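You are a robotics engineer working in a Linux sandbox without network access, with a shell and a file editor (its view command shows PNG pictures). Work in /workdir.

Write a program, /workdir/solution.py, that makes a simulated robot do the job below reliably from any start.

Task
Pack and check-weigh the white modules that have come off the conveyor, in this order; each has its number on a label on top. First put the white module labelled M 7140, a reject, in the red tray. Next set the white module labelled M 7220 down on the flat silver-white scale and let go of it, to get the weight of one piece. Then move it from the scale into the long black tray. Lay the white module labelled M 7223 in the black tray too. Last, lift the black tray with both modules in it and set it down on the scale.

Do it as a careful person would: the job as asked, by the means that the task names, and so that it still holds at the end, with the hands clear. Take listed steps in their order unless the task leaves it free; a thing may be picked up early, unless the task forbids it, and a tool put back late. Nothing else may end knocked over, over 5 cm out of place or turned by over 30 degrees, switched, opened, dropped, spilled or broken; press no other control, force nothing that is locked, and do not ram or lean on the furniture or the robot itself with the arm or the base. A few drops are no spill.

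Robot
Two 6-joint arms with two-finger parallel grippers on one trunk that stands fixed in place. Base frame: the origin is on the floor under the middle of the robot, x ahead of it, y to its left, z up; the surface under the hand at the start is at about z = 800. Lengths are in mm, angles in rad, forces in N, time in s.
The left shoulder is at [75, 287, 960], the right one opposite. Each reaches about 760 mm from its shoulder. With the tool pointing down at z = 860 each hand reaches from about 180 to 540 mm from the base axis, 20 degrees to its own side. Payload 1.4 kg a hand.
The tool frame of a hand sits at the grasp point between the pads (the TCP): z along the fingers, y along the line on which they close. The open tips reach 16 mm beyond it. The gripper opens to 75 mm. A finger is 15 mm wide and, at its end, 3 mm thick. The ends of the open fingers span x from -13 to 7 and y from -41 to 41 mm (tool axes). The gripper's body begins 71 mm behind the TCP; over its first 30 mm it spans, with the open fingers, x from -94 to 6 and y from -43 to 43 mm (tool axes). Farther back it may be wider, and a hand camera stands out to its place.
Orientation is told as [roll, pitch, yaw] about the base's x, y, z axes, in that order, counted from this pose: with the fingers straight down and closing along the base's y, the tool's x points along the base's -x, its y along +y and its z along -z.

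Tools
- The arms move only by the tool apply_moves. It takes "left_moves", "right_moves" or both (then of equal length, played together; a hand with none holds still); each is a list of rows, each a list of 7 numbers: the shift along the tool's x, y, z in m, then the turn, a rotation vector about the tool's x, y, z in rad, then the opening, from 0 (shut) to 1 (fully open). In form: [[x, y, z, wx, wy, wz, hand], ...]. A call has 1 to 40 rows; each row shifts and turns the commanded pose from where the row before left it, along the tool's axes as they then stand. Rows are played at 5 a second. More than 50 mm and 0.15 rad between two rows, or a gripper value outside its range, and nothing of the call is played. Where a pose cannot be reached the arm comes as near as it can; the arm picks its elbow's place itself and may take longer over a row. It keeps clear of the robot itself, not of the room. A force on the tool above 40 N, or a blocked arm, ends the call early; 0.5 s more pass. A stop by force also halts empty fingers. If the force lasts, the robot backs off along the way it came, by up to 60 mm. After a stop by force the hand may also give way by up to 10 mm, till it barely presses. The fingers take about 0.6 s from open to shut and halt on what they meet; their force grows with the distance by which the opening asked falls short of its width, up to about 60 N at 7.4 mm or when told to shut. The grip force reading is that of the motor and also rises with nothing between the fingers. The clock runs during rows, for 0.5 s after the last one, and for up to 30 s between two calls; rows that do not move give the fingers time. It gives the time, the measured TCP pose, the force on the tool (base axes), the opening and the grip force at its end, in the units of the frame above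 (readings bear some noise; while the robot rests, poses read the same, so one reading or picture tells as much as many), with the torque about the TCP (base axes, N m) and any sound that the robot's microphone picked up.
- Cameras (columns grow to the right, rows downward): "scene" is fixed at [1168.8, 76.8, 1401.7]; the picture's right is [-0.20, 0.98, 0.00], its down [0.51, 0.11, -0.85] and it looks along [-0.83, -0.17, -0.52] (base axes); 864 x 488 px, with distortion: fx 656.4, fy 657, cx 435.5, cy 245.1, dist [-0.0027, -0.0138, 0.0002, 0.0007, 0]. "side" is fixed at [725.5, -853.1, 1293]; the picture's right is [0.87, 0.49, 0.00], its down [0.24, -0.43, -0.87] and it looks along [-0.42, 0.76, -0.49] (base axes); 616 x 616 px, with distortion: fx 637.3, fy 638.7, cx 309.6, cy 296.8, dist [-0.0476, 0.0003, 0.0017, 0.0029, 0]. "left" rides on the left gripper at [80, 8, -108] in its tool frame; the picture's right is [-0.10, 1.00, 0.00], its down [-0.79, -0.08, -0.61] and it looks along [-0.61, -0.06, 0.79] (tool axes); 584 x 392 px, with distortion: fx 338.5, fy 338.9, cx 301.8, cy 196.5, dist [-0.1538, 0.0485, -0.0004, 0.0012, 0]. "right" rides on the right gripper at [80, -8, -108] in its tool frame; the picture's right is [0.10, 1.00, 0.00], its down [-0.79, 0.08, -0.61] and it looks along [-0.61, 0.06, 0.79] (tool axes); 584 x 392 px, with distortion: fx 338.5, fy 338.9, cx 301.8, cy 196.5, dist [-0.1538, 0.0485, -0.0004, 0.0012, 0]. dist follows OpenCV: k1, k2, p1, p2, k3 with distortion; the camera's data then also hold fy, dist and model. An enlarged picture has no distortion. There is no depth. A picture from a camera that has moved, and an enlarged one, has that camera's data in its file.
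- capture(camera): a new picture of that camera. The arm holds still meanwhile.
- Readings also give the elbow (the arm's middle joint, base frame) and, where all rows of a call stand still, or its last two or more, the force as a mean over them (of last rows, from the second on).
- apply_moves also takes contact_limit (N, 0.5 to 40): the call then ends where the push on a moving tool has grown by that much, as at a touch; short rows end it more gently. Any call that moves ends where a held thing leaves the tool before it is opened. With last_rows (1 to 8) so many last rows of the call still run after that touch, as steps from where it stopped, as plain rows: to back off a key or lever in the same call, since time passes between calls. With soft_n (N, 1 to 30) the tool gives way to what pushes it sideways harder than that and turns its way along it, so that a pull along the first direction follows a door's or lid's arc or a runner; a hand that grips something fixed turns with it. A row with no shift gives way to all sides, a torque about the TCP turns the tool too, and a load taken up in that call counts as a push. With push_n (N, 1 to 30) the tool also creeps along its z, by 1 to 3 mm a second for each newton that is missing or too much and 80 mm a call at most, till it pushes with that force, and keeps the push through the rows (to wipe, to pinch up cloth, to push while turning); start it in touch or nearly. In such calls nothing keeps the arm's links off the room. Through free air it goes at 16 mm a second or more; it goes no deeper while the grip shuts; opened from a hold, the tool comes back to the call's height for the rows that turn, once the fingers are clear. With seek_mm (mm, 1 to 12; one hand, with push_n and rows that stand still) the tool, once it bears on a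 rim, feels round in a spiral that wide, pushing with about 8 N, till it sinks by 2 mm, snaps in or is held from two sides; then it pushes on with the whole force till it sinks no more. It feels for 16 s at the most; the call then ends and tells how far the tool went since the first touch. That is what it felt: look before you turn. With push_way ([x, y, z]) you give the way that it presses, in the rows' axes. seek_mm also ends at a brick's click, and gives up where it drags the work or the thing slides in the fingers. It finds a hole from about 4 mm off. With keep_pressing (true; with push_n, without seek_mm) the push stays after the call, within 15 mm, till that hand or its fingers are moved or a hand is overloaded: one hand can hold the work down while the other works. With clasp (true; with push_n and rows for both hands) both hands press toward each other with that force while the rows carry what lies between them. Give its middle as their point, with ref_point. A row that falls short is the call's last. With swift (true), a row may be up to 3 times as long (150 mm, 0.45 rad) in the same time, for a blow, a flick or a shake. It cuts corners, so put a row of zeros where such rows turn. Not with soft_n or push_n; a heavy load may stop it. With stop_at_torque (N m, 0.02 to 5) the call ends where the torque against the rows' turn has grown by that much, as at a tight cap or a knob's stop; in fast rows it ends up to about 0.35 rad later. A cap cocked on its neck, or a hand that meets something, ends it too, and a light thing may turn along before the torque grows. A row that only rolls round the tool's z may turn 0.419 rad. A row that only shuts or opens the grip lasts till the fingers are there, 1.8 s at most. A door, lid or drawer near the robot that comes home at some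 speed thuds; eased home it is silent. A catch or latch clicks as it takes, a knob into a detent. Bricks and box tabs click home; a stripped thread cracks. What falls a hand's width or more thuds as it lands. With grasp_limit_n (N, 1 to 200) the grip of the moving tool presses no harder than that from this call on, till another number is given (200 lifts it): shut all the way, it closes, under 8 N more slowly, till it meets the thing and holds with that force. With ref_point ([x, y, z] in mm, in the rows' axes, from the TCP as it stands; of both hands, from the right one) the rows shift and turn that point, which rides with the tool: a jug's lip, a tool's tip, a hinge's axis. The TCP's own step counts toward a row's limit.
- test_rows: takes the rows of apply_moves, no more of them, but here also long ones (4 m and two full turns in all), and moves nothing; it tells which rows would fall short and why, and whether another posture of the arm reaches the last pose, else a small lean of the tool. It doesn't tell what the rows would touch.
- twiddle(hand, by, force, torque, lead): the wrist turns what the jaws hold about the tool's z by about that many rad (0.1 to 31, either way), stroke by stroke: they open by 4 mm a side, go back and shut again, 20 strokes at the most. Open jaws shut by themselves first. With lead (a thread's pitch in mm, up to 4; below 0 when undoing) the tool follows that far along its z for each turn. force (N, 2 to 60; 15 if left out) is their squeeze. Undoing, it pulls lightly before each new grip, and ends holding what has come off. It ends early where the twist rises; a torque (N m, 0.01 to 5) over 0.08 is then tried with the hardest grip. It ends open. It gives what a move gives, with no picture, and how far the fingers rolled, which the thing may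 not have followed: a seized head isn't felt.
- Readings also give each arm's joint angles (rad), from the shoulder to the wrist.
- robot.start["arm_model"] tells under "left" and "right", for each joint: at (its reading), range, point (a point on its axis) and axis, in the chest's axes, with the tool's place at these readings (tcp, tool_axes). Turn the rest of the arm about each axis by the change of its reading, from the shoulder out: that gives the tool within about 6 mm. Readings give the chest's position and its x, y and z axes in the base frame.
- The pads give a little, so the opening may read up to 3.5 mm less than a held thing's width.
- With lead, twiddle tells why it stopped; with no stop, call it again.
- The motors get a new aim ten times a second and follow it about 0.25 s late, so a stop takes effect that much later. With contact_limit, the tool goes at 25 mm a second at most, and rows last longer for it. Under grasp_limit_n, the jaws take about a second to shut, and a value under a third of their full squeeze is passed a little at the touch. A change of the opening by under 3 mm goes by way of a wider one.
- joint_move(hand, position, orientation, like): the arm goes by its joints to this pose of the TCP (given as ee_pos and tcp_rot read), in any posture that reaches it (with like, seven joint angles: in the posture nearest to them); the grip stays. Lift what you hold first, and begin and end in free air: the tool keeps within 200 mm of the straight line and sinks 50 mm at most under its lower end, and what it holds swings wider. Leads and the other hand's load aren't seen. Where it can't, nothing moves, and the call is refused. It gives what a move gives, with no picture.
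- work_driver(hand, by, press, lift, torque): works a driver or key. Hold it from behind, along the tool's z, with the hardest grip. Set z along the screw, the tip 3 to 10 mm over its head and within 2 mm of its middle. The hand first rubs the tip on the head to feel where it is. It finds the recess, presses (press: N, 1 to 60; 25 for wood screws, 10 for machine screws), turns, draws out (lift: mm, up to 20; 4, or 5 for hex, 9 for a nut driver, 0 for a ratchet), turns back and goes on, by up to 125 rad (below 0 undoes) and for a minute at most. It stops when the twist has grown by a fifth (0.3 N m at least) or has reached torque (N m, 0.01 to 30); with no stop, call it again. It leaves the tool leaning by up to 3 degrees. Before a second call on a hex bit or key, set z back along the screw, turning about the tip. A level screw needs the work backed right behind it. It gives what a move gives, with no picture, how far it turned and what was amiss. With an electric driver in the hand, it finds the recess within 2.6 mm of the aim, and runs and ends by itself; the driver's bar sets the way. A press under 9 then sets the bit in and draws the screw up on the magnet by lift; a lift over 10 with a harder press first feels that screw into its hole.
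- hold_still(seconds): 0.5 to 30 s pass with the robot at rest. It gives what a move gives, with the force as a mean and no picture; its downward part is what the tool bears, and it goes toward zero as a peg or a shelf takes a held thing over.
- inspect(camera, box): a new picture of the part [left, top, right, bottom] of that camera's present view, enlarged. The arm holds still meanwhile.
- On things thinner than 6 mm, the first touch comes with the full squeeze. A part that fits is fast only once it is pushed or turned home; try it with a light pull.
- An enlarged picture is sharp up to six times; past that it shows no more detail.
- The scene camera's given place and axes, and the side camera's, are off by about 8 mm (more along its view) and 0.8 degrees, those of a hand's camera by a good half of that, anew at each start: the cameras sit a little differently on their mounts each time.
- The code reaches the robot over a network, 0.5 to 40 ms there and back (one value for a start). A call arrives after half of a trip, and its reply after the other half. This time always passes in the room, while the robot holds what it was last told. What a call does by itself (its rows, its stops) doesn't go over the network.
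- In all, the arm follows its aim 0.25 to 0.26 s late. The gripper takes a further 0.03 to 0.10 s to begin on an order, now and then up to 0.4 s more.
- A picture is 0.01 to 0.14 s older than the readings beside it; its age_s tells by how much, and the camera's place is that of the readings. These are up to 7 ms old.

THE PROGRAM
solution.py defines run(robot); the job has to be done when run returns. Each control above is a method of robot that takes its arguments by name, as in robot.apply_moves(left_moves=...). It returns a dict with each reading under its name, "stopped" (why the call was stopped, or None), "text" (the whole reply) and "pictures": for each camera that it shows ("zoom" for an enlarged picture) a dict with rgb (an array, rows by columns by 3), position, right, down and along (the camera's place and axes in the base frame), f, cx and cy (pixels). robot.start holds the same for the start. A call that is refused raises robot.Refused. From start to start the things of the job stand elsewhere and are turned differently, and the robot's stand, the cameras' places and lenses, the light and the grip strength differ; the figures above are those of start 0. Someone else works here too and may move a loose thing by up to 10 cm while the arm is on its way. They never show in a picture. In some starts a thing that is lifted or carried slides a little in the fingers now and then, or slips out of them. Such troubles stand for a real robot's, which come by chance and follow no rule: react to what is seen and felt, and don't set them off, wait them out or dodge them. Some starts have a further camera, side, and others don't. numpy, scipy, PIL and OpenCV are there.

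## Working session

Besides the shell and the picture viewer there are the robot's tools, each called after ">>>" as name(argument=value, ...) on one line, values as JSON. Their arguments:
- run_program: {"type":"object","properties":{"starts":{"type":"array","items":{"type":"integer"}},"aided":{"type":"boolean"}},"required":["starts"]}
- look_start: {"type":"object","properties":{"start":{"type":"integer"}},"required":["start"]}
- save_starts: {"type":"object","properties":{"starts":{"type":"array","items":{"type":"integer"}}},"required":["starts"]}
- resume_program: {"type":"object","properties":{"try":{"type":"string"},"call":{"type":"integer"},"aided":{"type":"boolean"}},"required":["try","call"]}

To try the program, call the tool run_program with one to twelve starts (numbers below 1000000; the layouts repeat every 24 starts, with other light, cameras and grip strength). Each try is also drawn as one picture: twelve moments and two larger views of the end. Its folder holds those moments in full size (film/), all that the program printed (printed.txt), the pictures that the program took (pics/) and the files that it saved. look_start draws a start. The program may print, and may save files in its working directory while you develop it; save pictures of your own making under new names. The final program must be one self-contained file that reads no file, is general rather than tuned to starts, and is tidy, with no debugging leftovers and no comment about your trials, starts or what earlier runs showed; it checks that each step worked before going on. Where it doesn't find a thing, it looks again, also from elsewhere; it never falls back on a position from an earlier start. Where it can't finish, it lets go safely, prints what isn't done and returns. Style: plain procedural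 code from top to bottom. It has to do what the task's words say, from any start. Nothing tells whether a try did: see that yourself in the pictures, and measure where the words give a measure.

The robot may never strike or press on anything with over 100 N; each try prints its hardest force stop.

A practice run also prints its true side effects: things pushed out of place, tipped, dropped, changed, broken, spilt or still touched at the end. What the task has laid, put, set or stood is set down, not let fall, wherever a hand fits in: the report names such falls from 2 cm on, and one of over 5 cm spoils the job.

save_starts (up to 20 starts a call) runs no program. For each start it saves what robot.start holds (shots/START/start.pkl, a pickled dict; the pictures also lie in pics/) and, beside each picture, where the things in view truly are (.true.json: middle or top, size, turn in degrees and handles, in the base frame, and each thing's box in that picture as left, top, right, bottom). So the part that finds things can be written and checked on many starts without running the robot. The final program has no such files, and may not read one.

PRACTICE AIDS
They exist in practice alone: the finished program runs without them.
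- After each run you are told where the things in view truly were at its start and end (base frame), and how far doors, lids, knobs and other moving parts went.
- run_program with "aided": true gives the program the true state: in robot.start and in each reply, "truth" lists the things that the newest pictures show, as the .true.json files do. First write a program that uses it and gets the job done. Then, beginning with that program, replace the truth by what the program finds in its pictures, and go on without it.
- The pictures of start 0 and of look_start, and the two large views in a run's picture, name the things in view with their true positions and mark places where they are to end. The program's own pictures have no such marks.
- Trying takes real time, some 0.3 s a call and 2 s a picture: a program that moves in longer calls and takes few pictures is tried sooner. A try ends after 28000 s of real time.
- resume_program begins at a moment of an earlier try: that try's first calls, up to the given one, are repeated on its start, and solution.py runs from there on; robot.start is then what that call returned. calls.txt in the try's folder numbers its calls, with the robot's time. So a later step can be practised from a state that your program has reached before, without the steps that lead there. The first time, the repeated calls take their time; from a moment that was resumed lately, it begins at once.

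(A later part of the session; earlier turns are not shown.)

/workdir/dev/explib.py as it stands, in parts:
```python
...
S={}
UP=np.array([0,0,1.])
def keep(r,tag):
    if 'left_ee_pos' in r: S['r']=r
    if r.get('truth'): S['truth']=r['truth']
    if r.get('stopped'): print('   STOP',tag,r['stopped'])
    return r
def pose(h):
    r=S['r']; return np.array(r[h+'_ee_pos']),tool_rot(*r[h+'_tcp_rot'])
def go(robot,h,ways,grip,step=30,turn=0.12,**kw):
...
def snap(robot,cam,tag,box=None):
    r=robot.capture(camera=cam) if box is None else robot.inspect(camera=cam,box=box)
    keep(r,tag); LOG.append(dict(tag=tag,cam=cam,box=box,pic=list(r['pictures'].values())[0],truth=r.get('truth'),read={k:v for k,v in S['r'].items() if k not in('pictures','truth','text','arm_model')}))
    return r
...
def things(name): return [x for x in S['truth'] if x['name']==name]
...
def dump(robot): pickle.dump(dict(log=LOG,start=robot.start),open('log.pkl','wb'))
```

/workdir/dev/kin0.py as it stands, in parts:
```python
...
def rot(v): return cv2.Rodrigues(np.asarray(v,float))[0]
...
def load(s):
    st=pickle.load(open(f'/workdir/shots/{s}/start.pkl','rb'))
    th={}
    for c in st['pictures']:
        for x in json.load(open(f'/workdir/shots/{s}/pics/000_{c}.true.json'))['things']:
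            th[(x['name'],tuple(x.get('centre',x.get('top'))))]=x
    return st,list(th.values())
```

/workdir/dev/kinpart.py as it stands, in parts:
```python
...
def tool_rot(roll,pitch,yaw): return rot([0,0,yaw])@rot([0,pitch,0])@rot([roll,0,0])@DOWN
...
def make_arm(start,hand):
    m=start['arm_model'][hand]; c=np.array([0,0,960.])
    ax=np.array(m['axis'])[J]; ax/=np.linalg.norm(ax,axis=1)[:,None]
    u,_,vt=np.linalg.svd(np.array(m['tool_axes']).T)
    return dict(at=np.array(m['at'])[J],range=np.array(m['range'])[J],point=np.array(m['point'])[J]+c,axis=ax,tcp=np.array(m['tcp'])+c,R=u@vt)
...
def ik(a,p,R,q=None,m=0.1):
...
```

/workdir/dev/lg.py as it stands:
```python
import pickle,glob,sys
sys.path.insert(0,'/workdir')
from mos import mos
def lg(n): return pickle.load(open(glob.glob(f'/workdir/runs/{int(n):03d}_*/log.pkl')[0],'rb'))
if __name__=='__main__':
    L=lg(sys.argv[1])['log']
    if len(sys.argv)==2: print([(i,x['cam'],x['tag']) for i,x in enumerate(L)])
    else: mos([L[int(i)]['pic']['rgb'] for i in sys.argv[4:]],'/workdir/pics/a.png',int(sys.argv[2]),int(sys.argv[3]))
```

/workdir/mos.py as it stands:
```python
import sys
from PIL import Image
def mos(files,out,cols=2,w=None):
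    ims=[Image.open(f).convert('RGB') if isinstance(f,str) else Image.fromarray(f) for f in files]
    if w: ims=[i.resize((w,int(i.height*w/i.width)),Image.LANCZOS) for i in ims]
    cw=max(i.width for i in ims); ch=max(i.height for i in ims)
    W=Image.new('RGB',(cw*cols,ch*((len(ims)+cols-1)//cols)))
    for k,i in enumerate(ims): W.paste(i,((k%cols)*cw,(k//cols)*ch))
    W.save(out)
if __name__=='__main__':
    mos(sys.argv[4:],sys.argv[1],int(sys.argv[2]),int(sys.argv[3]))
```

```bash
cd /workdir; head -48 runs/005_start22/printed.txt | cut -c1-200 | grep -v STOP; python3 dev/lg.py 5 | tr -d "'"
```

```text
m0 hover       t=7.3 p=[366.1, -169.7, 910.6] rot=[  0.2 -15.  -59. ] F=[0.9, 0.3, 0.8] M=[0.04, 0.09, -0.01] w=74.9 gf=0.1
m0 at          t=9.8 p=[377.1, -191.4, 823.1] rot=[ -0.2 -15.2 -59.1] F=[0.7, 1.5, 2.0] M=[0.02, 0.07, -0.01] w=74.9 gf=0.1
   target [ 377. -190.  823.]
m0 shut        t=11.5 p=[377.3, -192.1, 822.7] rot=[ -0.2 -15.2 -58.7] F=[0.3, 1.5, 2.6] M=[-0.09, -0.04, 0.02] w=61.3 gf=56.5
m0 up          t=12.8 p=[371.1, -193.0, 863.6] rot=[ -2.1 -14.7 -58.3] F=[-0.8, -0.4, -3.2] M=[-0.05, -0.06, 0.01] w=51.3 gf=0.0
    []
red hover      t=16.1 p=[524.0, -194.6, 905.8] rot=[  0.  -15.8  -3.4] F=[-12.3, -1.7, -3.6] M=[-0.04, -0.1, -0.07] w=0.0 gf=42.5
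red above      t=17.0 p=[537.1, -191.6, 862.2] rot=[  0.  -15.6  -3. ] F=[1.5, 0.6, 1.8] M=[-0.06, 0.03, -0.04] w=0.0 gf=42.3
    []
red touch      t=20.2 p=[534.3, -194.4, 820.1] rot=[  0.  -14.9  -2.9] F=[1.7, 1.2, 5.6] M=[-0.06, 0.05, -0.04] w=0.0 gf=42.4
   target [ 535. -194.  827.]
red open       t=22.3 p=[535.2, -190.8, 822.9] rot=[  0.6 -15.2  -2.8] F=[3.9, 2.8, 1.7] M=[-0.04, 0.09, -0.04] w=74.6 gf=0.0
    ['[369.0, -197.0, 815.0] yaw 119.0 tilt 0 z [800.0, 830.0]', '[393.0, 149.0, 815.0] yaw 6.0 tilt 0 z [800.0, 830.0]', '[390.0, 11.0, 815.0] yaw 107.0 tilt 0 z [800.0, 830.0]']
m2 hover       t=29.8 p=[392.4, 149.6, 913.3] rot=[-0.1  0.   5.9] F=[-4.4, 1.7, -1.3] M=[-0.02, 0.01, -0.03] w=75.0 gf=0.1
m2 at          t=32.3 p=[392.8, 148.5, 823.2] rot=[0.  0.2 6.3] F=[0.8, 0.1, 2.4] M=[-0.03, 0.02, -0.04] w=75.0 gf=0.0
   target [393. 149. 823.]
m2 shut        t=34.0 p=[392.1, 148.9, 822.2] rot=[-0.2  0.2  6.3] F=[0.5, -0.3, 0.8] M=[0.02, 0.0, -0.02] w=61.7 gf=57.2
m2 up          t=35.3 p=[389.5, 150.3, 860.4] rot=[0.9 1.4 6.1] F=[0.2, 0.4, -3.1] M=[-0.07, -0.05, 0.01] w=61.7 gf=56.7
    ['[390.0, 157.0, 852.0] yaw 5.0 tilt 2 z [836.0, 869.0]']
scale hover    t=38.2 p=[449.3, 355.3, 918.1] rot=[-0.1 -0.5  0.1] F=[0.5, -1.1, 0.4] M=[0.06, 0.02, 0.05] w=61.7 gf=57.0
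scale above    t=39.1 p=[448.2, 356.2, 872.8] rot=[-0.1  0.2  0.2] F=[-0.2, -0.3, 1.7] M=[0.02, 0.07, 0.02] w=61.7 gf=56.8
    ['[448.0, 353.0, 867.0] yaw -1.0 tilt 2 z [850.0, 883.0]']
scale touch    t=42.2 p=[447.1, 355.9, 841.2] rot=[ 0.   0.  -0.2] F=[-1.0, -0.1, -1.0] M=[-0.04, 0.06, 0.01] w=61.7 gf=57.0
   target [448. 356. 841.]
scale open     t=43.7 p=[447.1, 355.8, 841.2] rot=[ 0.   0.1 -0.2] F=[-5.0, -0.9, -0.1] M=[-0.01, -0.03, -0.01] w=74.8 gf=0.1
    ['[369.0, -197.0, 815.0] yaw 119.0 tilt 0 z [800.0, 830.0]', '[447.0, 355.0, 833.0] yaw -1.0 tilt 0 z [818.0, 848.0]', '[390.0, 11.0, 815.0] yaw 107.0 tilt 0 z [800.0, 830.0]']
m2b hover      t=47.7 p=[400.9, 355.2, 918.5] rot=[ -0.3 -30.3  -0.8] F=[-1.9, -1.7, -0.7] M=[0.11, -0.05, 0.0] w=74.8 gf=0.1
m2b at         t=50.1 p=[445.0, 354.5, 841.4] rot=[ -0.2 -29.7  -0.9] F=[-4.6, -1.7, 2.6] M=[-0.04, 0.07, -0.01] w=74.8 gf=0.0
   target [447. 355. 841.]
m2b shut       t=51.9 p=[446.6, 355.3, 841.7] rot=[  0.  -29.8  -1.1] F=[-2.3, 0.5, 2.6] M=[-0.05, 0.1, -0.03] w=61.6 gf=57.4
m2b up         t=53.2 p=[444.0, 353.7, 878.1] rot=[ -0.3 -28.3  -1. ] F=[-1.1, 0.5, -3.6] M=[0.01, -0.1, -0.03] w=61.6 gf=56.8
    ['[444.0, 353.0, 869.0] yaw -2.0 tilt 2 z [852.0, 885.0]']
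slotL hover    t=56.2 p=[512.0, 142.2, 899.8] rot=[  0.3 -30.4   0. ] F=[-0.5, 0.8, 0.5] M=[0.06, 0.04, -0.03] w=61.6 gf=56.5
slotL above    t=57.2 p=[523.5, 141.3, 851.4] rot=[  0.8 -29.2   0. ] F=[-7.5, 2.2, -1.1] M=[0.04, 0.05, 0.06] w=61.6 gf=57.0
    ['[523.0, 146.0, 842.0] yaw -1.0 tilt 3 z [825.0, 859.0]']
slotL touch    t=58.2 p=[523.8, 140.2, 847.8] rot=[  0.9 -29.   -0.1] F=[-0.5, 1.7, -1.6] M=[0.01, -0.08, 0.01] w=61.6 gf=56.6
   target [530. 141. 827.]
slotL open     t=59.7 p=[523.8, 140.2, 847.9] rot=[  0.8 -29.   -0.1] F=[1.7, -1.6, 0.0] M=[0.0, 0.03, 0.02] w=74.9 gf=0.0
    ['[369.0, -197.0, 815.0] yaw 119.0 tilt 0 z [800.0, 830.0]', '[526.0, 145.0, 819.0] yaw -5.0 tilt 0 z [804.0, 834.0]', '[390.0, 11.0, 815.0] yaw 107.0 tilt 0 z [800.0, 830.0]']
m1 hover       t=68.6 p=[401.7, -26.1, 903.9] rot=[-1.000e-01 -2.480e+01  1.072e+02] F=[-5.9, -3.6, -1.0] M=[-0.07, -0.01, -0.06] w=74.6 gf=0.1
m1 at          t=71.4 p=[389.8, 11.5, 824.1] rot=[-1.000e-01 -2.550e+01  1.071e+02] F=[-4.9, -3.5, 0.8] M=[0.08, 0.0, 0.01] w=74.6 gf=0.1
   target [390.  11. 823.]
m1 shut        t=73.1 p=[388.9, 11.7, 823.8] rot=[  0.  -25.4 107.2] F=[-4.0, -3.3, 1.5] M=[0.1, -0.08, 0.02] w=61.5 gf=56.2
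m1 up          t=74.4 p=[385.9, 7.4, 855.8] rot=[  2.5 -24.  105.6] F=[0.6, 0.7, -3.1] M=[0.08, 0.0, 0.03] w=61.5 gf=56.7
    ['[385.0, 7.0, 846.0] yaw 107.0 tilt 3 z [828.0, 863.0]']
[(0, right, m0 hover), (1, right, m0 hoverz), (2, right, m0 near), (3, right, m0 at), (4, right, m0 up), (5, scene, m0 up), (6, right, red hover), (7, right, red above), (8, scene, red above), (9, right, red after), (10, scene, red after), (11, left, m2 hover), (12, left, m2 hoverz), (13, left, m2 near), (14, left, m2 at), (15, left, m2 up), (16, scene, m2 up), (17, left, scale hover), (18, left, scale above), (19, scene, scale above), (20, left, scale after), (21, scene, scale after), (22, left, m2b hover), (23, left, m2b hoverz), (24, left, m2b near), (25, left, m2b at), (26, left, m2b up), (27, scene, m2b up), (28, left, slotL hover), (29, left, slotL above), (30, scene, slotL above), (31, left, slotL after), (32, scene, slotL after), (33, right, m1 hover), (34, right, m1 hoverz), (35, right, m1 near), (36, right, m1 at), (37, right, m1 up), (38, scene, m1 up), (39, right, slotR hover), (40, right, slotR above), (41, scene, slotR above), (42, right, slotR after), (43, scene, slotR after), (44, left, rim hover), (45, left, rim near), (46, left, rim at), (47, left, rim up), (48, scene, rim up), (49, left, over scale), (50, scene, over scale), (51, side, over scale), (52, scene, touch), (53, left, end), (54, left, end), (55, scene, end)]
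```

```bash
cd /workdir; grep STOP runs/005_start22/printed.txt | cut -c1-260 | sort | uniq -c;  python3 dev/lg.py 5 3 584 20 28 39 42 44 46 49 51 53
```

```text
      1    STOP go stopped in row 12 (left hand): the force on the tool changed by as much as was asked; the commanded pose now lies on the row's line, as far along as the tool got
      1    STOP go stopped in row 12 (right hand): the force on the tool changed by as much as was asked; the commanded pose now lies on the row's line, as far along as the tool got
      1    STOP go stopped in row 2 (left hand): the force on the tool changed by as much as was asked; the commanded pose now lies on the row's line, as far along as the tool got
      1    STOP go stopped in row 3 (right hand): the held thing left the tool; the commanded pose is now the measured one
      1    STOP go stopped in row 9 (left hand): the force on the tool changed by as much as was asked; the commanded pose now lies on the row's line, as far along as the tool got
```

View /workdir/pics/a.png

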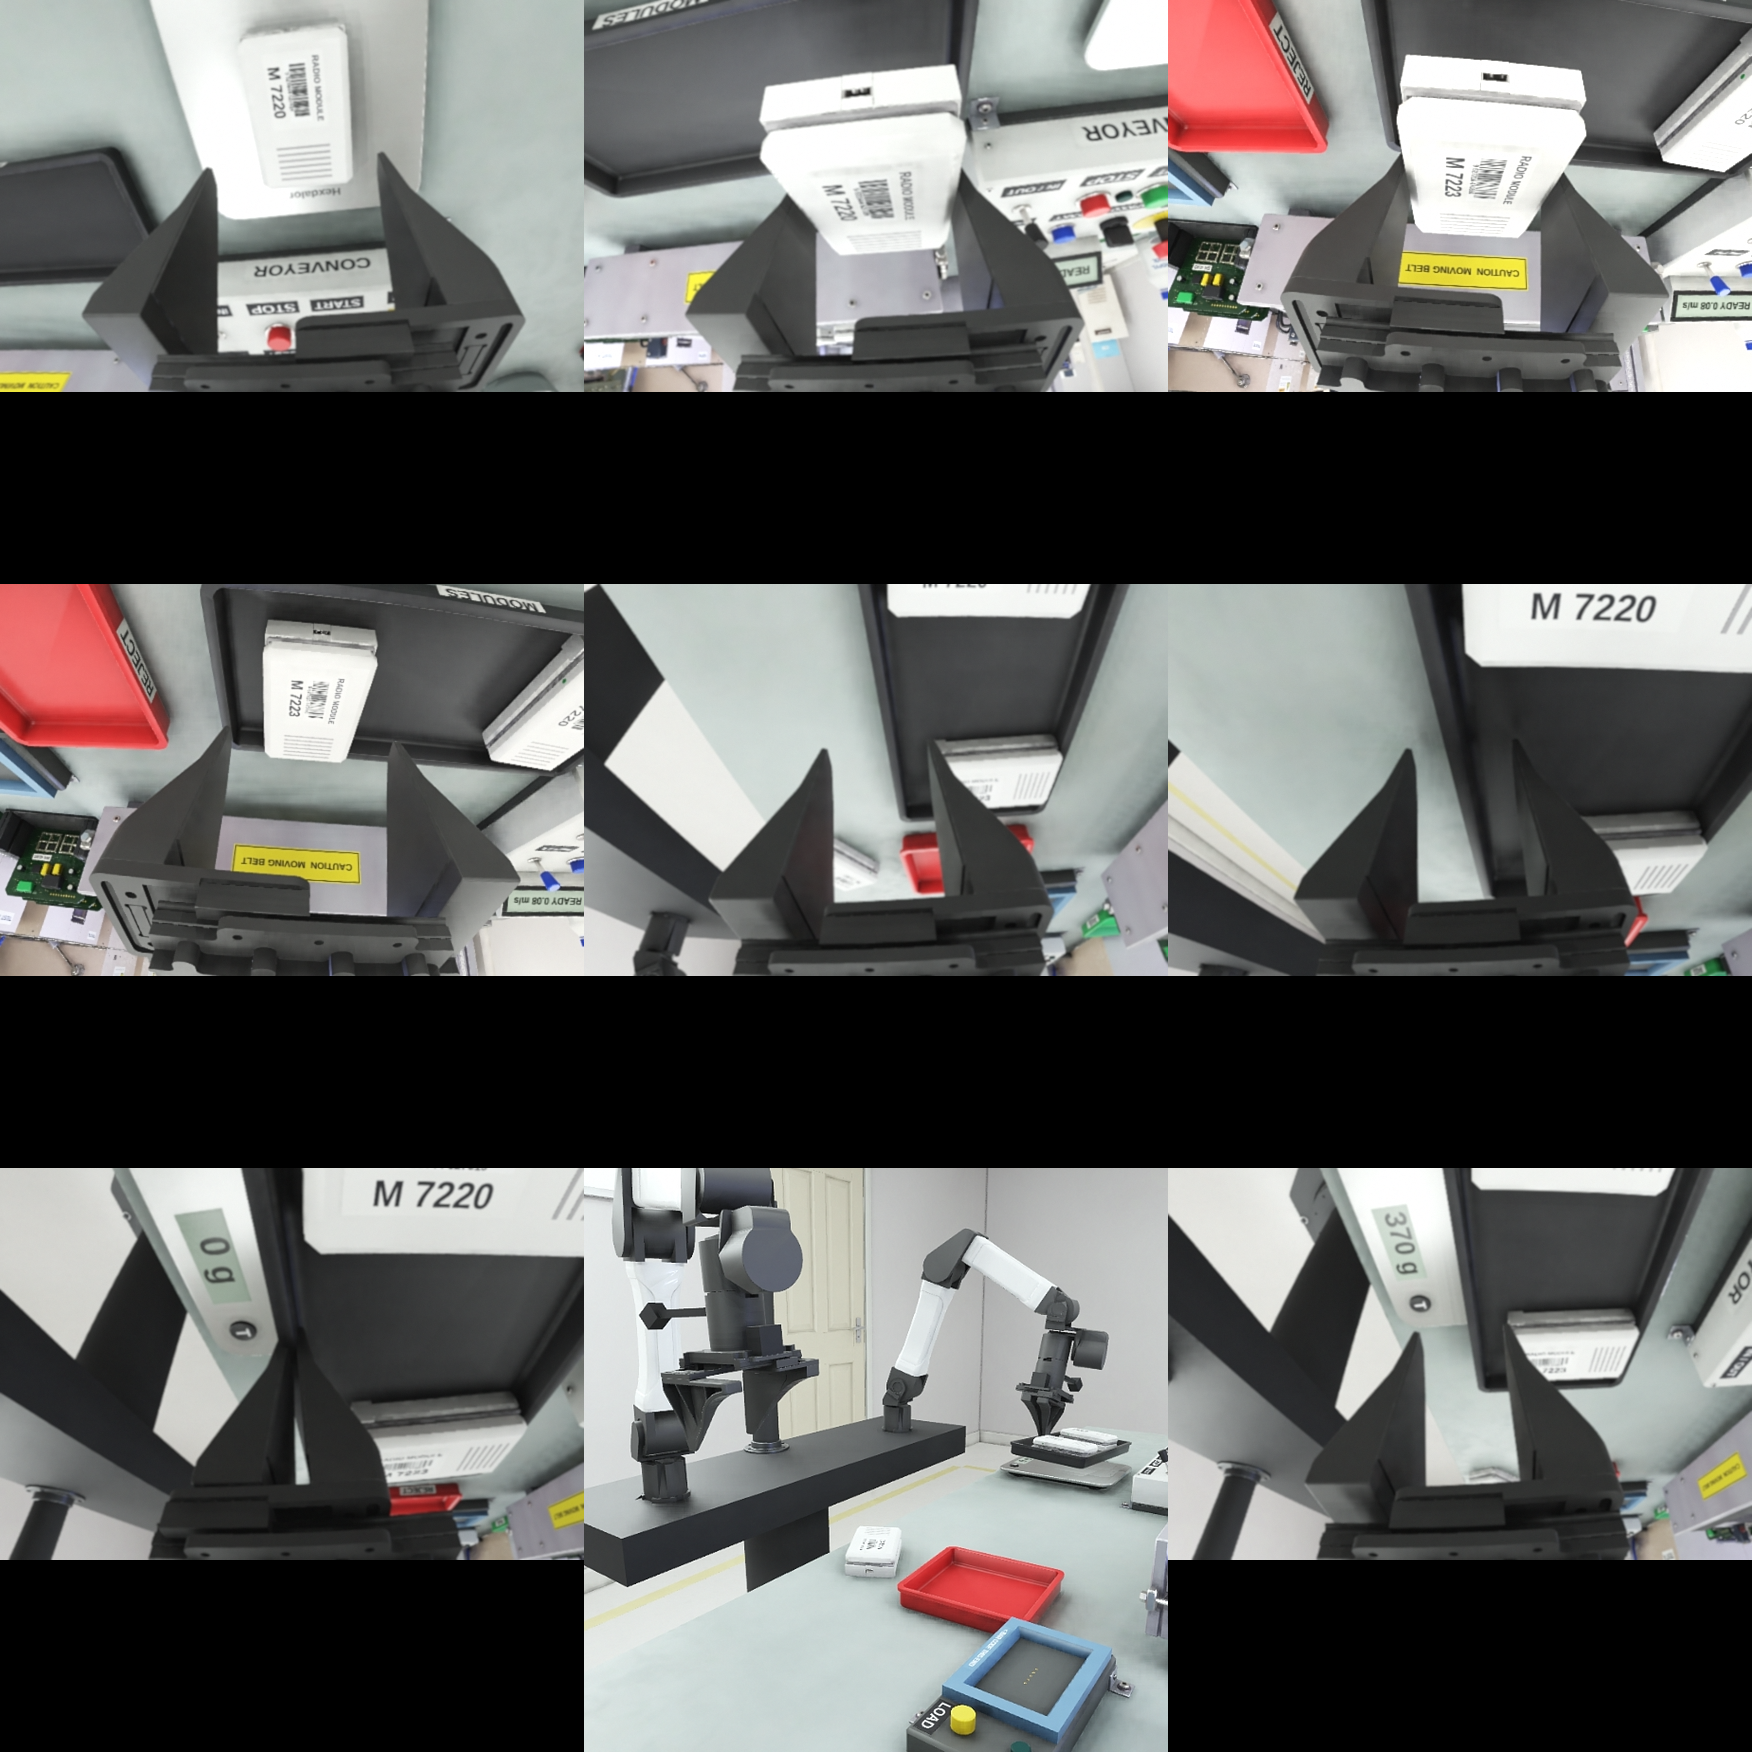

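```bash
cd /workdir/dev; cat > e2.py <<'E'
def Rt(yaw,lean=0,roll=0): return tool_rot(radians(roll),-radians(lean),radians(yaw))
def proj(c,P):
    d=np.array(P)-c['position']; z=d@c['along']; return np.array([c['cx']+c['f']*(d@c['right'])/z,c['cy']+c['f']*(d@c['down'])/z])
def best(a,p,yaws,leans):
    for lean in leans:
        c=[(abs(q[5]),(y+180)%360-180) for y in yaws for q,e in [ik(a,p,Rt(y,lean))] if e<1]
        if c: return Rt(min(c)[1],lean)
def run(robot):
    keep(robot.start,'start'); A={h:make_arm(robot.start,h) for h in('left','right')}
    try:
        T0=list(S['truth'])
        mods=sorted(things('radio module'),key=lambda x:x['centre'][1]); tr=things('parts tray')[0]; pan=things('kitchen scale pan')[0]; red=things('red reject tray')[0]
        ty=(tr['yaw'])%180; u=np.array([cos(radians(ty)),sin(radians(ty)),0]); n=np.array([u[1],-u[0],0]); c=np.array(tr['centre'])+[0,0,16]
        park={'left':(np.array([260,380,1020.]),Rt(0)),'right':(np.array([260,-380,1020.]),Rt(0))}
        for h in park: go(robot,h,[park[h]],1); snap(robot,h,'park')
        snap(robot,'scene','park'); sc=robot.start['pictures']['scene']
        if 'side' in robot.start['pictures']: snap(robot,'side','park')
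        for P,w in [(np.array(m['centre'])+[0,0,15],85) for m in mods]+[(tr['centre'],190),(pan['top'],170),(red['top'],130)]:
            x,y=proj(sc,P); k=w*sc['f']/np.linalg.norm(P-sc['position']); H,W=sc['rgb'].shape[:2]
            snap(robot,'scene','zoom',[int(max(0,x-k)),int(max(0,y-k*.6)),int(min(W,x+k)),int(min(H,y+k*.6))])
        def view(h,p,yaws,leans,tag,ds=(90,35),zoom=False):
            R=best(A[h],p,yaws,leans)
            if R is None: return
            for d in ds:
                go(robot,h,[(p-R[:,2]*d,R)],1)
                if d==ds[0]: go(robot,h,[(p-R[:,2]*d,R)],1)
                snap(robot,h,f'{tag} {d}')
            if zoom: snap(robot,h,tag+' z',[130,0,470,228])
            go(robot,h,[(pose(h)[0]+UP*50,R)],1)
        L=(0,10,20,30,35,40,45)
        for h,ms in (('right',mods[:2]),('left',mods[:0:-1])):
            for i,m in enumerate(ms): view(h,np.array(m['centre'])+[0,0,8],[m['yaw'],m['yaw']+180],L[3*i:],'mod',zoom=True)
            view(h,c+(85 if h=='left' else -85)*u+UP*20,[ty-90],L[2:],'slot',(90,45))
            if h=='right': view(h,np.array(red['top'])+[0,0,40],[red['yaw']+90*k for k in range(4)],L[1:],'red',(90,45))
            else: view(h,np.array(pan['top'])+[0,0,40],[0],L[1:],'scale',(130,45))
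            view(h,c-65*n+UP*20,[ty,ty-180],L,'rim',(110,30))
            go(robot,h,[park[h]],1)
    finally: dump(robot)
E
cat kinpart.py explib.py e2.py > ../solution.py
```

```text
(no output)
```

>>> run_program(starts=[11,7,20], aided=true)

```text
start 11: the program ran to its end; ended at 64 s after 78 calls; force stops 0; side effects: none; picture: runs/006_start11/film.png
truly, at the start (base frame, mm): radio module middle [399.0, -128.0, 815.0], turned 86.0 degrees; red reject tray top [513.0, -294.0, 804.0], turned 3.0 degrees; radio module middle [397.0, 148.0, 815.0], turned -170.0 degrees; kitchen scale pan top [466.0, 330.0, 818.0], turned -90.0 degrees; black parts tray top [548.0, 30.0, 804.0], turned -90.0 degrees; radio module middle [416.0, 22.0, 815.0], turned -80.0 degrees; parts tray middle [548.0, 30.0, 811.0], turned -90.0 degrees; kitchen scale tare button middle [362.0, 275.0, 819.0], slid to -0.0 (shut 0.0, open 2.0); kitchen scale middle [448.0, 330.0, 809.0], turned -90.0 degrees; reject tray middle [513.0, -294.0, 812.0], turned 3.0 degrees; belt direction switch middle [678.0, 300.0, 886.0], turned to -25.0 degrees (shut -25.0, open 25.0); firmware button middle [685.0, -395.0, 833.0], slid to -0.0 (shut 0.0, open 4.0)
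truly, at the end (base frame, mm): radio module middle [399.0, -128.0, 815.0], turned 86.0 degrees; red reject tray top [513.0, -294.0, 804.0], turned 3.0 degrees; radio module middle [397.0, 148.0, 815.0], turned -170.0 degrees; kitchen scale pan top [466.0, 330.0, 818.0], turned -90.0 degrees; black parts tray top [548.0, 30.0, 804.0], turned -90.0 degrees; radio module middle [416.0, 22.0, 815.0], turned -80.0 degrees; parts tray middle [548.0, 30.0, 811.0], turned -90.0 degrees; kitchen scale tare button middle [362.0, 275.0, 819.0], slid to -0.0 (shut 0.0, open 2.0); kitchen scale middle [448.0, 330.0, 809.0], turned -90.0 degrees; reject tray middle [513.0, -294.0, 812.0], turned 3.0 degrees; belt direction switch middle [678.0, 300.0, 886.0], turned to -25.0 degrees (shut -25.0, open 25.0)
truly, parts that move: kitchen scale tare button slides from 0 (shut) to 2 (open) mm: -0 at the start, -0 to -0 on the way, -0 at the end; belt direction switch turns from -25 (shut) to 25 (open) degrees: -25 at the start, -25 to -25 on the way, -25 at the end; firmware button slides from 0 (shut) to 4 (open) mm: -0 at the start, -0 to -0 on the way, -0 at the end; shuttle switch turns from -25 (shut) to 25 (open) degrees: -25 at the start, -25 to -25 on the way, -25 at the end; test button slides from 0 (shut) to 4 (open) mm: -0 at the start, -0 to -0 on the way, -0 at the end; belt stop button slides from 0 (shut) to 4 (open) mm: -0 at the start, -0 to -0 on the way, -0 at the end; belt start button slides from 0 (shut) to 4 (open) mm: -0 at the start, -0 to -0 on the way, -0 at the end; reset button slides from 0 (shut) to 4 (open) mm: -0 at the start, -0 to -0 on the way, -0 at the end

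start 7: the program ran to its end; ended at 66 s after 78 calls; force stops 0; side effects: none; picture: runs/006_start7/film.png
truly, at the start (base frame, mm): radio module middle [391.0, -163.0, 815.0], turned 98.0 degrees; red reject tray top [510.0, -153.0, 804.0], turned -90.0 degrees; radio module middle [341.0, 210.0, 815.0], turned -77.0 degrees; kitchen scale pan top [448.0, 407.0, 818.0], turned -90.0 degrees; black parts tray top [563.0, 100.0, 804.0], turned 99.0 degrees; radio module middle [395.0, 30.0, 815.0], turned 34.0 degrees; parts tray middle [563.0, 100.0, 811.0], turned 99.0 degrees; kitchen scale tare button middle [344.0, 352.0, 819.0], slid to -0.0 (shut 0.0, open 2.0); kitchen scale middle [430.0, 407.0, 809.0], turned -90.0 degrees; belt direction switch middle [628.0, 300.0, 886.0], turned to -25.0 degrees (shut -25.0, open 25.0); belt stop button middle [640.0, 360.0, 868.0], slid to -0.0 (shut 0.0, open 4.0); firmware button middle [635.0, -395.0, 833.0], slid to -0.0 (shut 0.0, open 4.0); reject tray middle [510.0, -153.0, 812.0], turned -90.0 degrees; belt start button middle [640.0, 415.0, 868.0], slid to -0.0 (shut 0.0, open 4.0); shuttle switch middle [703.0, 300.0, 886.0], turned to -25.0 degrees (shut -25.0, open 25.0); main switch middle [645.0, 485.0, 874.0], turned to 90.0 degrees (shut 0.0, open 90.0)
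truly, at the end (base frame, mm): radio module middle [391.0, -163.0, 815.0], turned 98.0 degrees; red reject tray top [510.0, -153.0, 804.0], turned -90.0 degrees; radio module middle [341.0, 210.0, 815.0], turned -77.0 degrees; kitchen scale pan top [448.0, 407.0, 818.0], turned -90.0 degrees; black parts tray top [563.0, 100.0, 804.0], turned 99.0 degrees; radio module middle [395.0, 30.0, 815.0], turned 34.0 degrees; parts tray middle [563.0, 100.0, 811.0], turned 99.0 degrees; kitchen scale tare button middle [344.0, 352.0, 819.0], slid to -0.0 (shut 0.0, open 2.0); kitchen scale middle [430.0, 407.0, 809.0], turned -90.0 degrees; belt direction switch middle [628.0, 300.0, 886.0], turned to -25.0 degrees (shut -25.0, open 25.0); belt stop button middle [640.0, 360.0, 868.0], slid to -0.0 (shut 0.0, open 4.0); belt start button middle [640.0, 415.0, 868.0], slid to -0.0 (shut 0.0, open 4.0); reject tray middle [510.0, -153.0, 812.0], turned -90.0 degrees; main switch middle [645.0, 485.0, 874.0], turned to 90.0 degrees (shut 0.0, open 90.0); firmware button middle [635.0, -395.0, 833.0], slid to -0.0 (shut 0.0, open 4.0); shuttle switch middle [703.0, 300.0, 886.0], turned to -25.0 degrees (shut -25.0, open 25.0)
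truly, parts that move: kitchen scale tare button slides from 0 (shut) to 2 (open) mm: -0 at the start, -0 to -0 on the way, -0 at the end; belt direction switch turns from -25 (shut) to 25 (open) degrees: -25 at the start, -25 to -25 on the way, -25 at the end; belt stop button slides from 0 (shut) to 4 (open) mm: -0 at the start, -0 to -0 on the way, -0 at the end; firmware button slides from 0 (shut) to 4 (open) mm: -0 at the start, -0 to -0 on the way, -0 at the end; belt start button slides from 0 (shut) to 4 (open) mm: -0 at the start, -0 to -0 on the way, -0 at the end; shuttle switch turns from -25 (shut) to 25 (open) degrees: -25 at the start, -25 to -25 on the way, -25 at the end; main switch turns from 0 (shut) to 90 (open) degrees: 90 at the start, 90 to 90 on the way, 90 at the end; reset button slides from 0 (shut) to 4 (open) mm: -0 at the start, -0 to -0 on the way, -0 at the end

start 20: the program ran to its end; ended at 60 s after 71 calls; force stops 0; side effects: none; picture: runs/006_start20/film.png
truly, at the start (base frame, mm): radio module middle [408.0, -325.0, 815.0], turned 17.0 degrees; red reject tray top [560.0, -324.0, 804.0], turned -90.0 degrees; radio module middle [387.0, 44.0, 815.0], turned -86.0 degrees; kitchen scale pan top [498.0, 236.0, 818.0], turned -90.0 degrees; black parts tray top [580.0, -64.0, 804.0], turned -90.0 degrees; radio module middle [444.0, -82.0, 815.0], turned 56.0 degrees; parts tray middle [580.0, -64.0, 811.0], turned -90.0 degrees; kitchen scale tare button middle [394.0, 181.0, 819.0], slid to -0.0 (shut 0.0, open 2.0); kitchen scale middle [480.0, 236.0, 809.0], turned -90.0 degrees; reject tray middle [560.0, -324.0, 812.0], turned -90.0 degrees
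truly, at the end (base frame, mm): radio module middle [424.0, -254.0, 815.0], turned 23.0 degrees; red reject tray top [560.0, -324.0, 804.0], turned -90.0 degrees; radio module middle [387.0, 44.0, 815.0], turned -86.0 degrees; kitchen scale pan top [498.0, 236.0, 818.0], turned -90.0 degrees; black parts tray top [580.0, -64.0, 804.0], turned -90.0 degrees; radio module middle [444.0, -82.0, 815.0], turned 56.0 degrees; parts tray middle [580.0, -64.0, 811.0], turned -90.0 degrees; kitchen scale tare button middle [394.0, 181.0, 819.0], slid to -0.0 (shut 0.0, open 2.0); kitchen scale middle [480.0, 236.0, 809.0], turned -90.0 degrees; reject tray middle [560.0, -324.0, 812.0], turned -90.0 degrees; belt direction switch middle [678.0, 300.0, 886.0], turned to -25.0 degrees (shut -25.0, open 25.0)
truly, parts that move: kitchen scale tare button slides from 0 (shut) to 2 (open) mm: -0 at the start, -0 to -0 on the way, -0 at the end; belt direction switch turns from -25 (shut) to 25 (open) degrees: -25 at the start, -25 to -25 on the way, -25 at the end; firmware button slides from 0 (shut) to 4 (open) mm: -0 at the start, -0 to -0 on the way, -0 at the end; shuttle switch turns from -25 (shut) to 25 (open) degrees: -25 at the start, -25 to -25 on the way, -25 at the end; belt stop button slides from 0 (shut) to 4 (open) mm: -0 at the start, -0 to -0 on the way, -0 at the end; reset button slides from 0 (shut) to 4 (open) mm: -0 at the start, -0 to -0 on the way, -0 at the end; belt start button slides from 0 (shut) to 4 (open) mm: -0 at the start, -0 to -0 on the way, -0 at the end; main switch turns from 0 (shut) to 90 (open) degrees: 90 at the start, 90 to 90 on the way, 90 at the end
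```

```bash
cd /workdir; cat > dev/lg.py <<'E'
import pickle,glob,sys
sys.path.insert(0,'/workdir')
from mos import mos
def lg(n):
    a=str(n).split('_'); return pickle.load(open(glob.glob(f'/workdir/runs/{int(a[0]):03d}_start{a[1] if len(a)>1 else "*"}/log.pkl')[0],'rb'))
if __name__=='__main__':
    L=lg(sys.argv[1])['log']
    if len(sys.argv)==2: print(' '.join(f"{i}:{x['cam'][0]}:{x['tag']}" for i,x in enumerate(L)))
    else: mos([L[int(i)]['pic']['rgb'] for i in sys.argv[4:]],'/workdir/pics/a.png',int(sys.argv[2]),int(sys.argv[3]))
E
python3 dev/lg.py 6_7; python3 dev/lg.py 6_7 2 800 7 9 8 12
```

```text
0:l:park 1:r:park 2:s:park 3:s:park 4:s:zoom 5:s:zoom 6:s:zoom 7:s:zoom 8:s:zoom 9:s:zoom 10:r:mod 90 11:r:mod 35 12:r:mod z 13:r:mod 90 14:r:mod 35 15:r:mod z 16:r:slot 90 17:r:slot 45 18:r:red 90 19:r:red 45 20:r:rim 110 21:r:rim 30 22:l:mod 90 23:l:mod 35 24:l:mod z 25:l:mod 90 26:l:mod 35 27:l:mod z 28:l:slot 90 29:l:slot 45 30:l:scale 130 31:l:scale 45 32:l:rim 110 33:l:rim 30
```

View /workdir/pics/a.png

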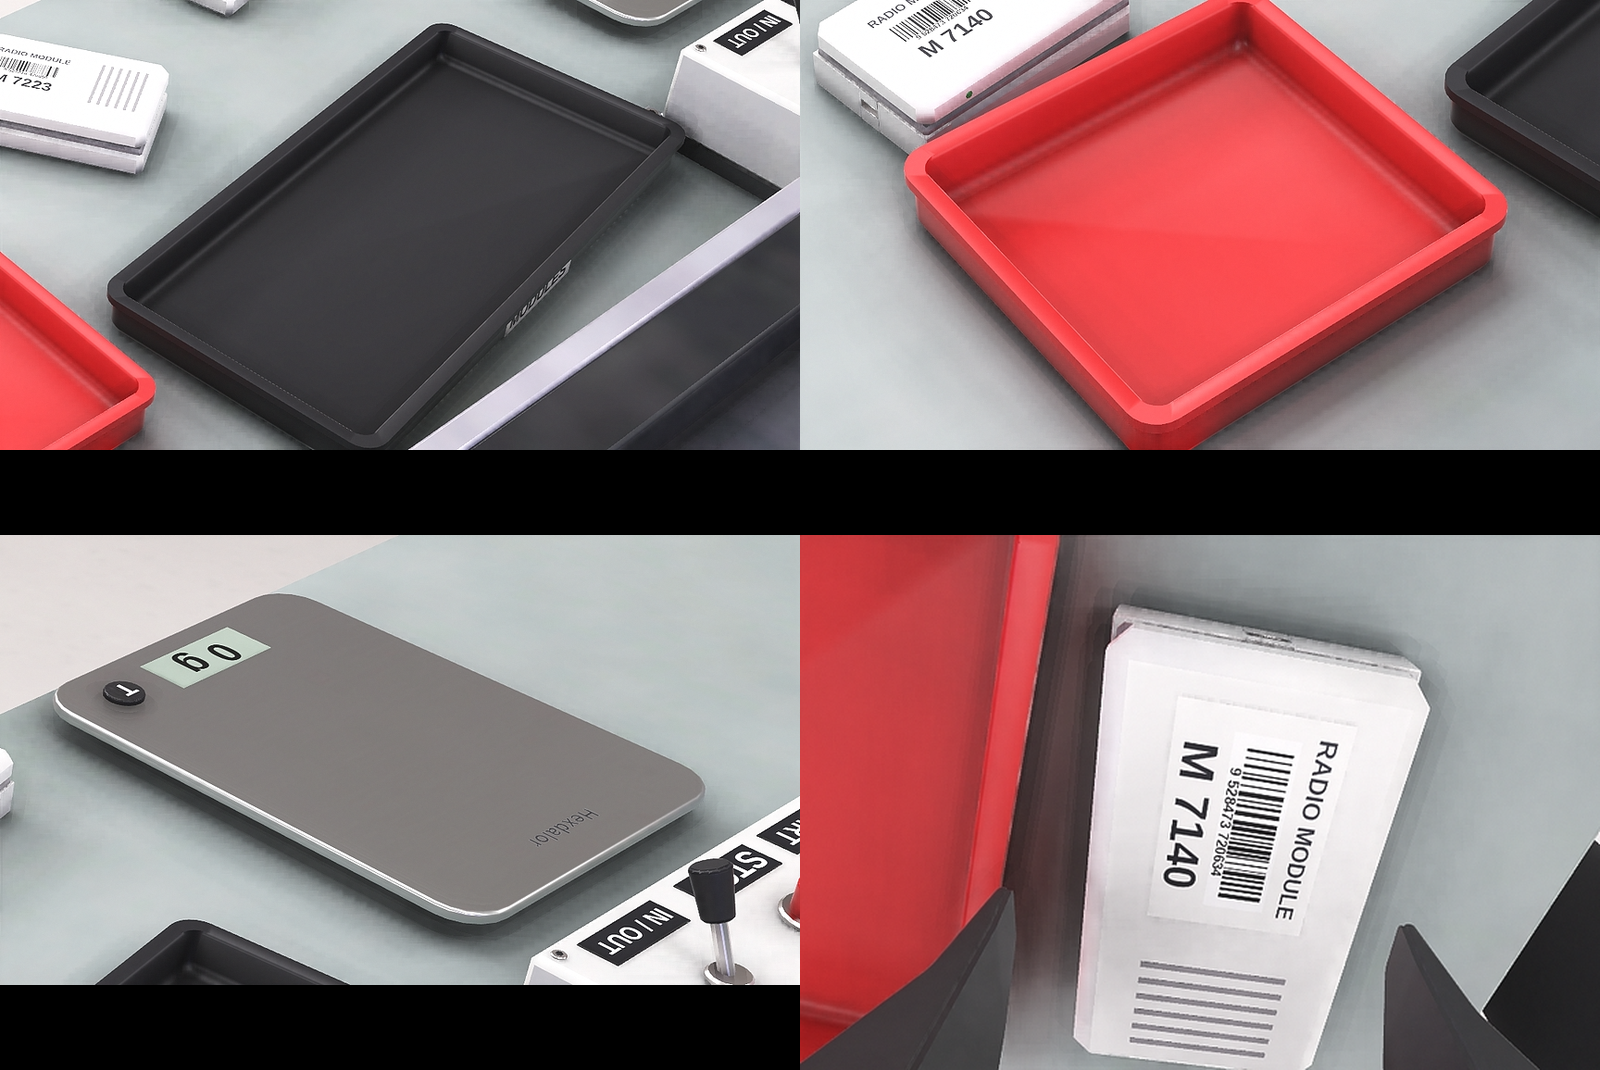

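```bash
cd /workdir/dev; python3 - <<'E'
import pickle
import numpy as np
for c in('scene','left','right','side'):
    P=[pickle.load(open(f'/workdir/shots/{s}/start.pkl','rb'))['pictures'][c] for s in range(40)]
    print(c,set(p.get('model') for p in P),set(p['rgb'].shape for p in P),'f',min(p['f'] for p in P),max(p['f'] for p in P),'k1',min(p['dist'][0] for p in P),max(p['dist'][0] for p in P),'cx',min(p['cx'] for p in P),max(p['cx'] for p in P))
    if c in('scene','side'): print(np.array([p['position'] for p in P]).min(0),np.array([p['position'] for p in P]).max(0))
    else:
        from kin0 import *
        o=[]
        for s in range(40):
            d=pickle.load(open(f'/workdir/shots/{s}/start.pkl','rb')); p=d['pictures'][c]; R=tool_rot(*d[c+'_tcp_rot'])
            o.append(np.r_[R.T@(p['position']-d[c+'_ee_pos']),R.T@p['along'],R.T@p['right']])
        print(np.round(np.mean(o,0),3),np.round(np.std(o,0),3))
E
cat > v0.py <<'E'
from kin0 import *
from lg import lg
from mos import mos
def straighten(pic):
    h,w=pic['rgb'].shape[:2]
    K=np.array([[pic['f'],0,pic['cx']],[0,pic.get('fy',pic['f']),pic['cy']],[0,0,1]])
    rgb=pic['rgb'];ok=np.ones((h,w),np.uint8)
    if 'dist' in pic:
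        pad=int(0.06*w); K2=K.copy(); K2[:2,2]+=pad
        mx,my=cv2.initUndistortRectifyMap(K,np.array(pic['dist'],float),None,K2,(w+2*pad,h+2*pad),cv2.CV_32FC1)
        rgb=cv2.remap(rgb,mx,my,cv2.INTER_CUBIC,borderMode=cv2.BORDER_REPLICATE); ok=((mx>2)&(mx<w-3)&(my>2)&(my<h-3)).astype(np.uint8); K=K2
    u,_,vt=np.linalg.svd(np.array([pic['right'],pic['down'],pic['along']]))
    return dict(rgb=rgb.astype(np.float32),ok=ok,K=K,R=u@vt,p=np.array(pic['position'],float))
def project(v,P):
    c=(np.asarray(P,float)-v['p'])@v['R'].T@v['K'].T
    return c[...,:2]/np.maximum(c[...,2:],1)
def flat(v,img,R,t,half,mm):
    n=(2*np.array(half)/mm).astype(int)+1
    M=np.c_[R[:,0]*mm,-R[:,1]*mm,t-R[:,0]*half[0]+R[:,1]*half[1]-v['p']]
    return cv2.warpPerspective(img,v['K']@v['R']@M,tuple(map(int,n)),flags=cv2.INTER_LINEAR|cv2.WARP_INVERSE_MAP)
E
cat > g1.py <<'E'
from v0 import *
ims=[]
for run,idx in(('6_7',[12,15,24,27]),('6_11',[12,15,24,27])):
    L=lg(run)['log']
    for i in idx:
        v=straighten(L[i]['pic']); ms=[x for x in L[i]['truth'] if x['name']=='radio module']
        m=min(ms,key=lambda x:np.linalg.norm(np.array(x['centre'])-L[i]['read'][L[i]['cam']+'_ee_pos']))
        im=flat(v,v['rgb'],rot([0,0,radians(m['yaw'])]),np.array(m['centre'])+[0,0,15],(70,50),1/3).astype(np.uint8).copy()
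        cv2.rectangle(im,(60,57),(360,243),(255,0,0),1); ims.append(im)
mos(ims,'../pics/a.png',4)
E
python3 g1.py
```

```text
scene {'radial'} {(488, 864, 3)} f 472.4 656.4 k1 -0.0027 -0.0027 cx 435.5 435.5
[ 410.6 -761.5 1393.9] [1236.5  572.3 1746.1]
left {'radial'} {(392, 584, 3)} f 338.5 338.5 k1 -0.1538 -0.1538 cx 301.8 301.8
[ 7.99120e+01  7.76500e+00 -1.07703e+02 -6.09000e-01 -6.00000e-02
  7.91000e-01 -9.80000e-02  9.95000e-01  0.00000e+00] [0.36  0.357 0.195 0.001 0.001 0.001 0.001 0.    0.001]
right {'radial'} {(392, 584, 3)} f 338.5 338.5 k1 -0.1538 -0.1538 cx 301.8 301.8
[ 7.97350e+01 -7.74700e+00 -1.07678e+02 -6.09000e-01  6.00000e-02
  7.91000e-01  9.80000e-02  9.95000e-01  0.00000e+00] [0.862 0.597 0.854 0.001 0.001 0.001 0.001 0.    0.001]
side {'radial'} {(616, 616, 3)} f 513.5 795.3 k1 -0.0476 -0.0476 cx 309.6 309.6
[ -300.8 -1205.9  1099.7] [1255.2 1156.8 1448.3]
```

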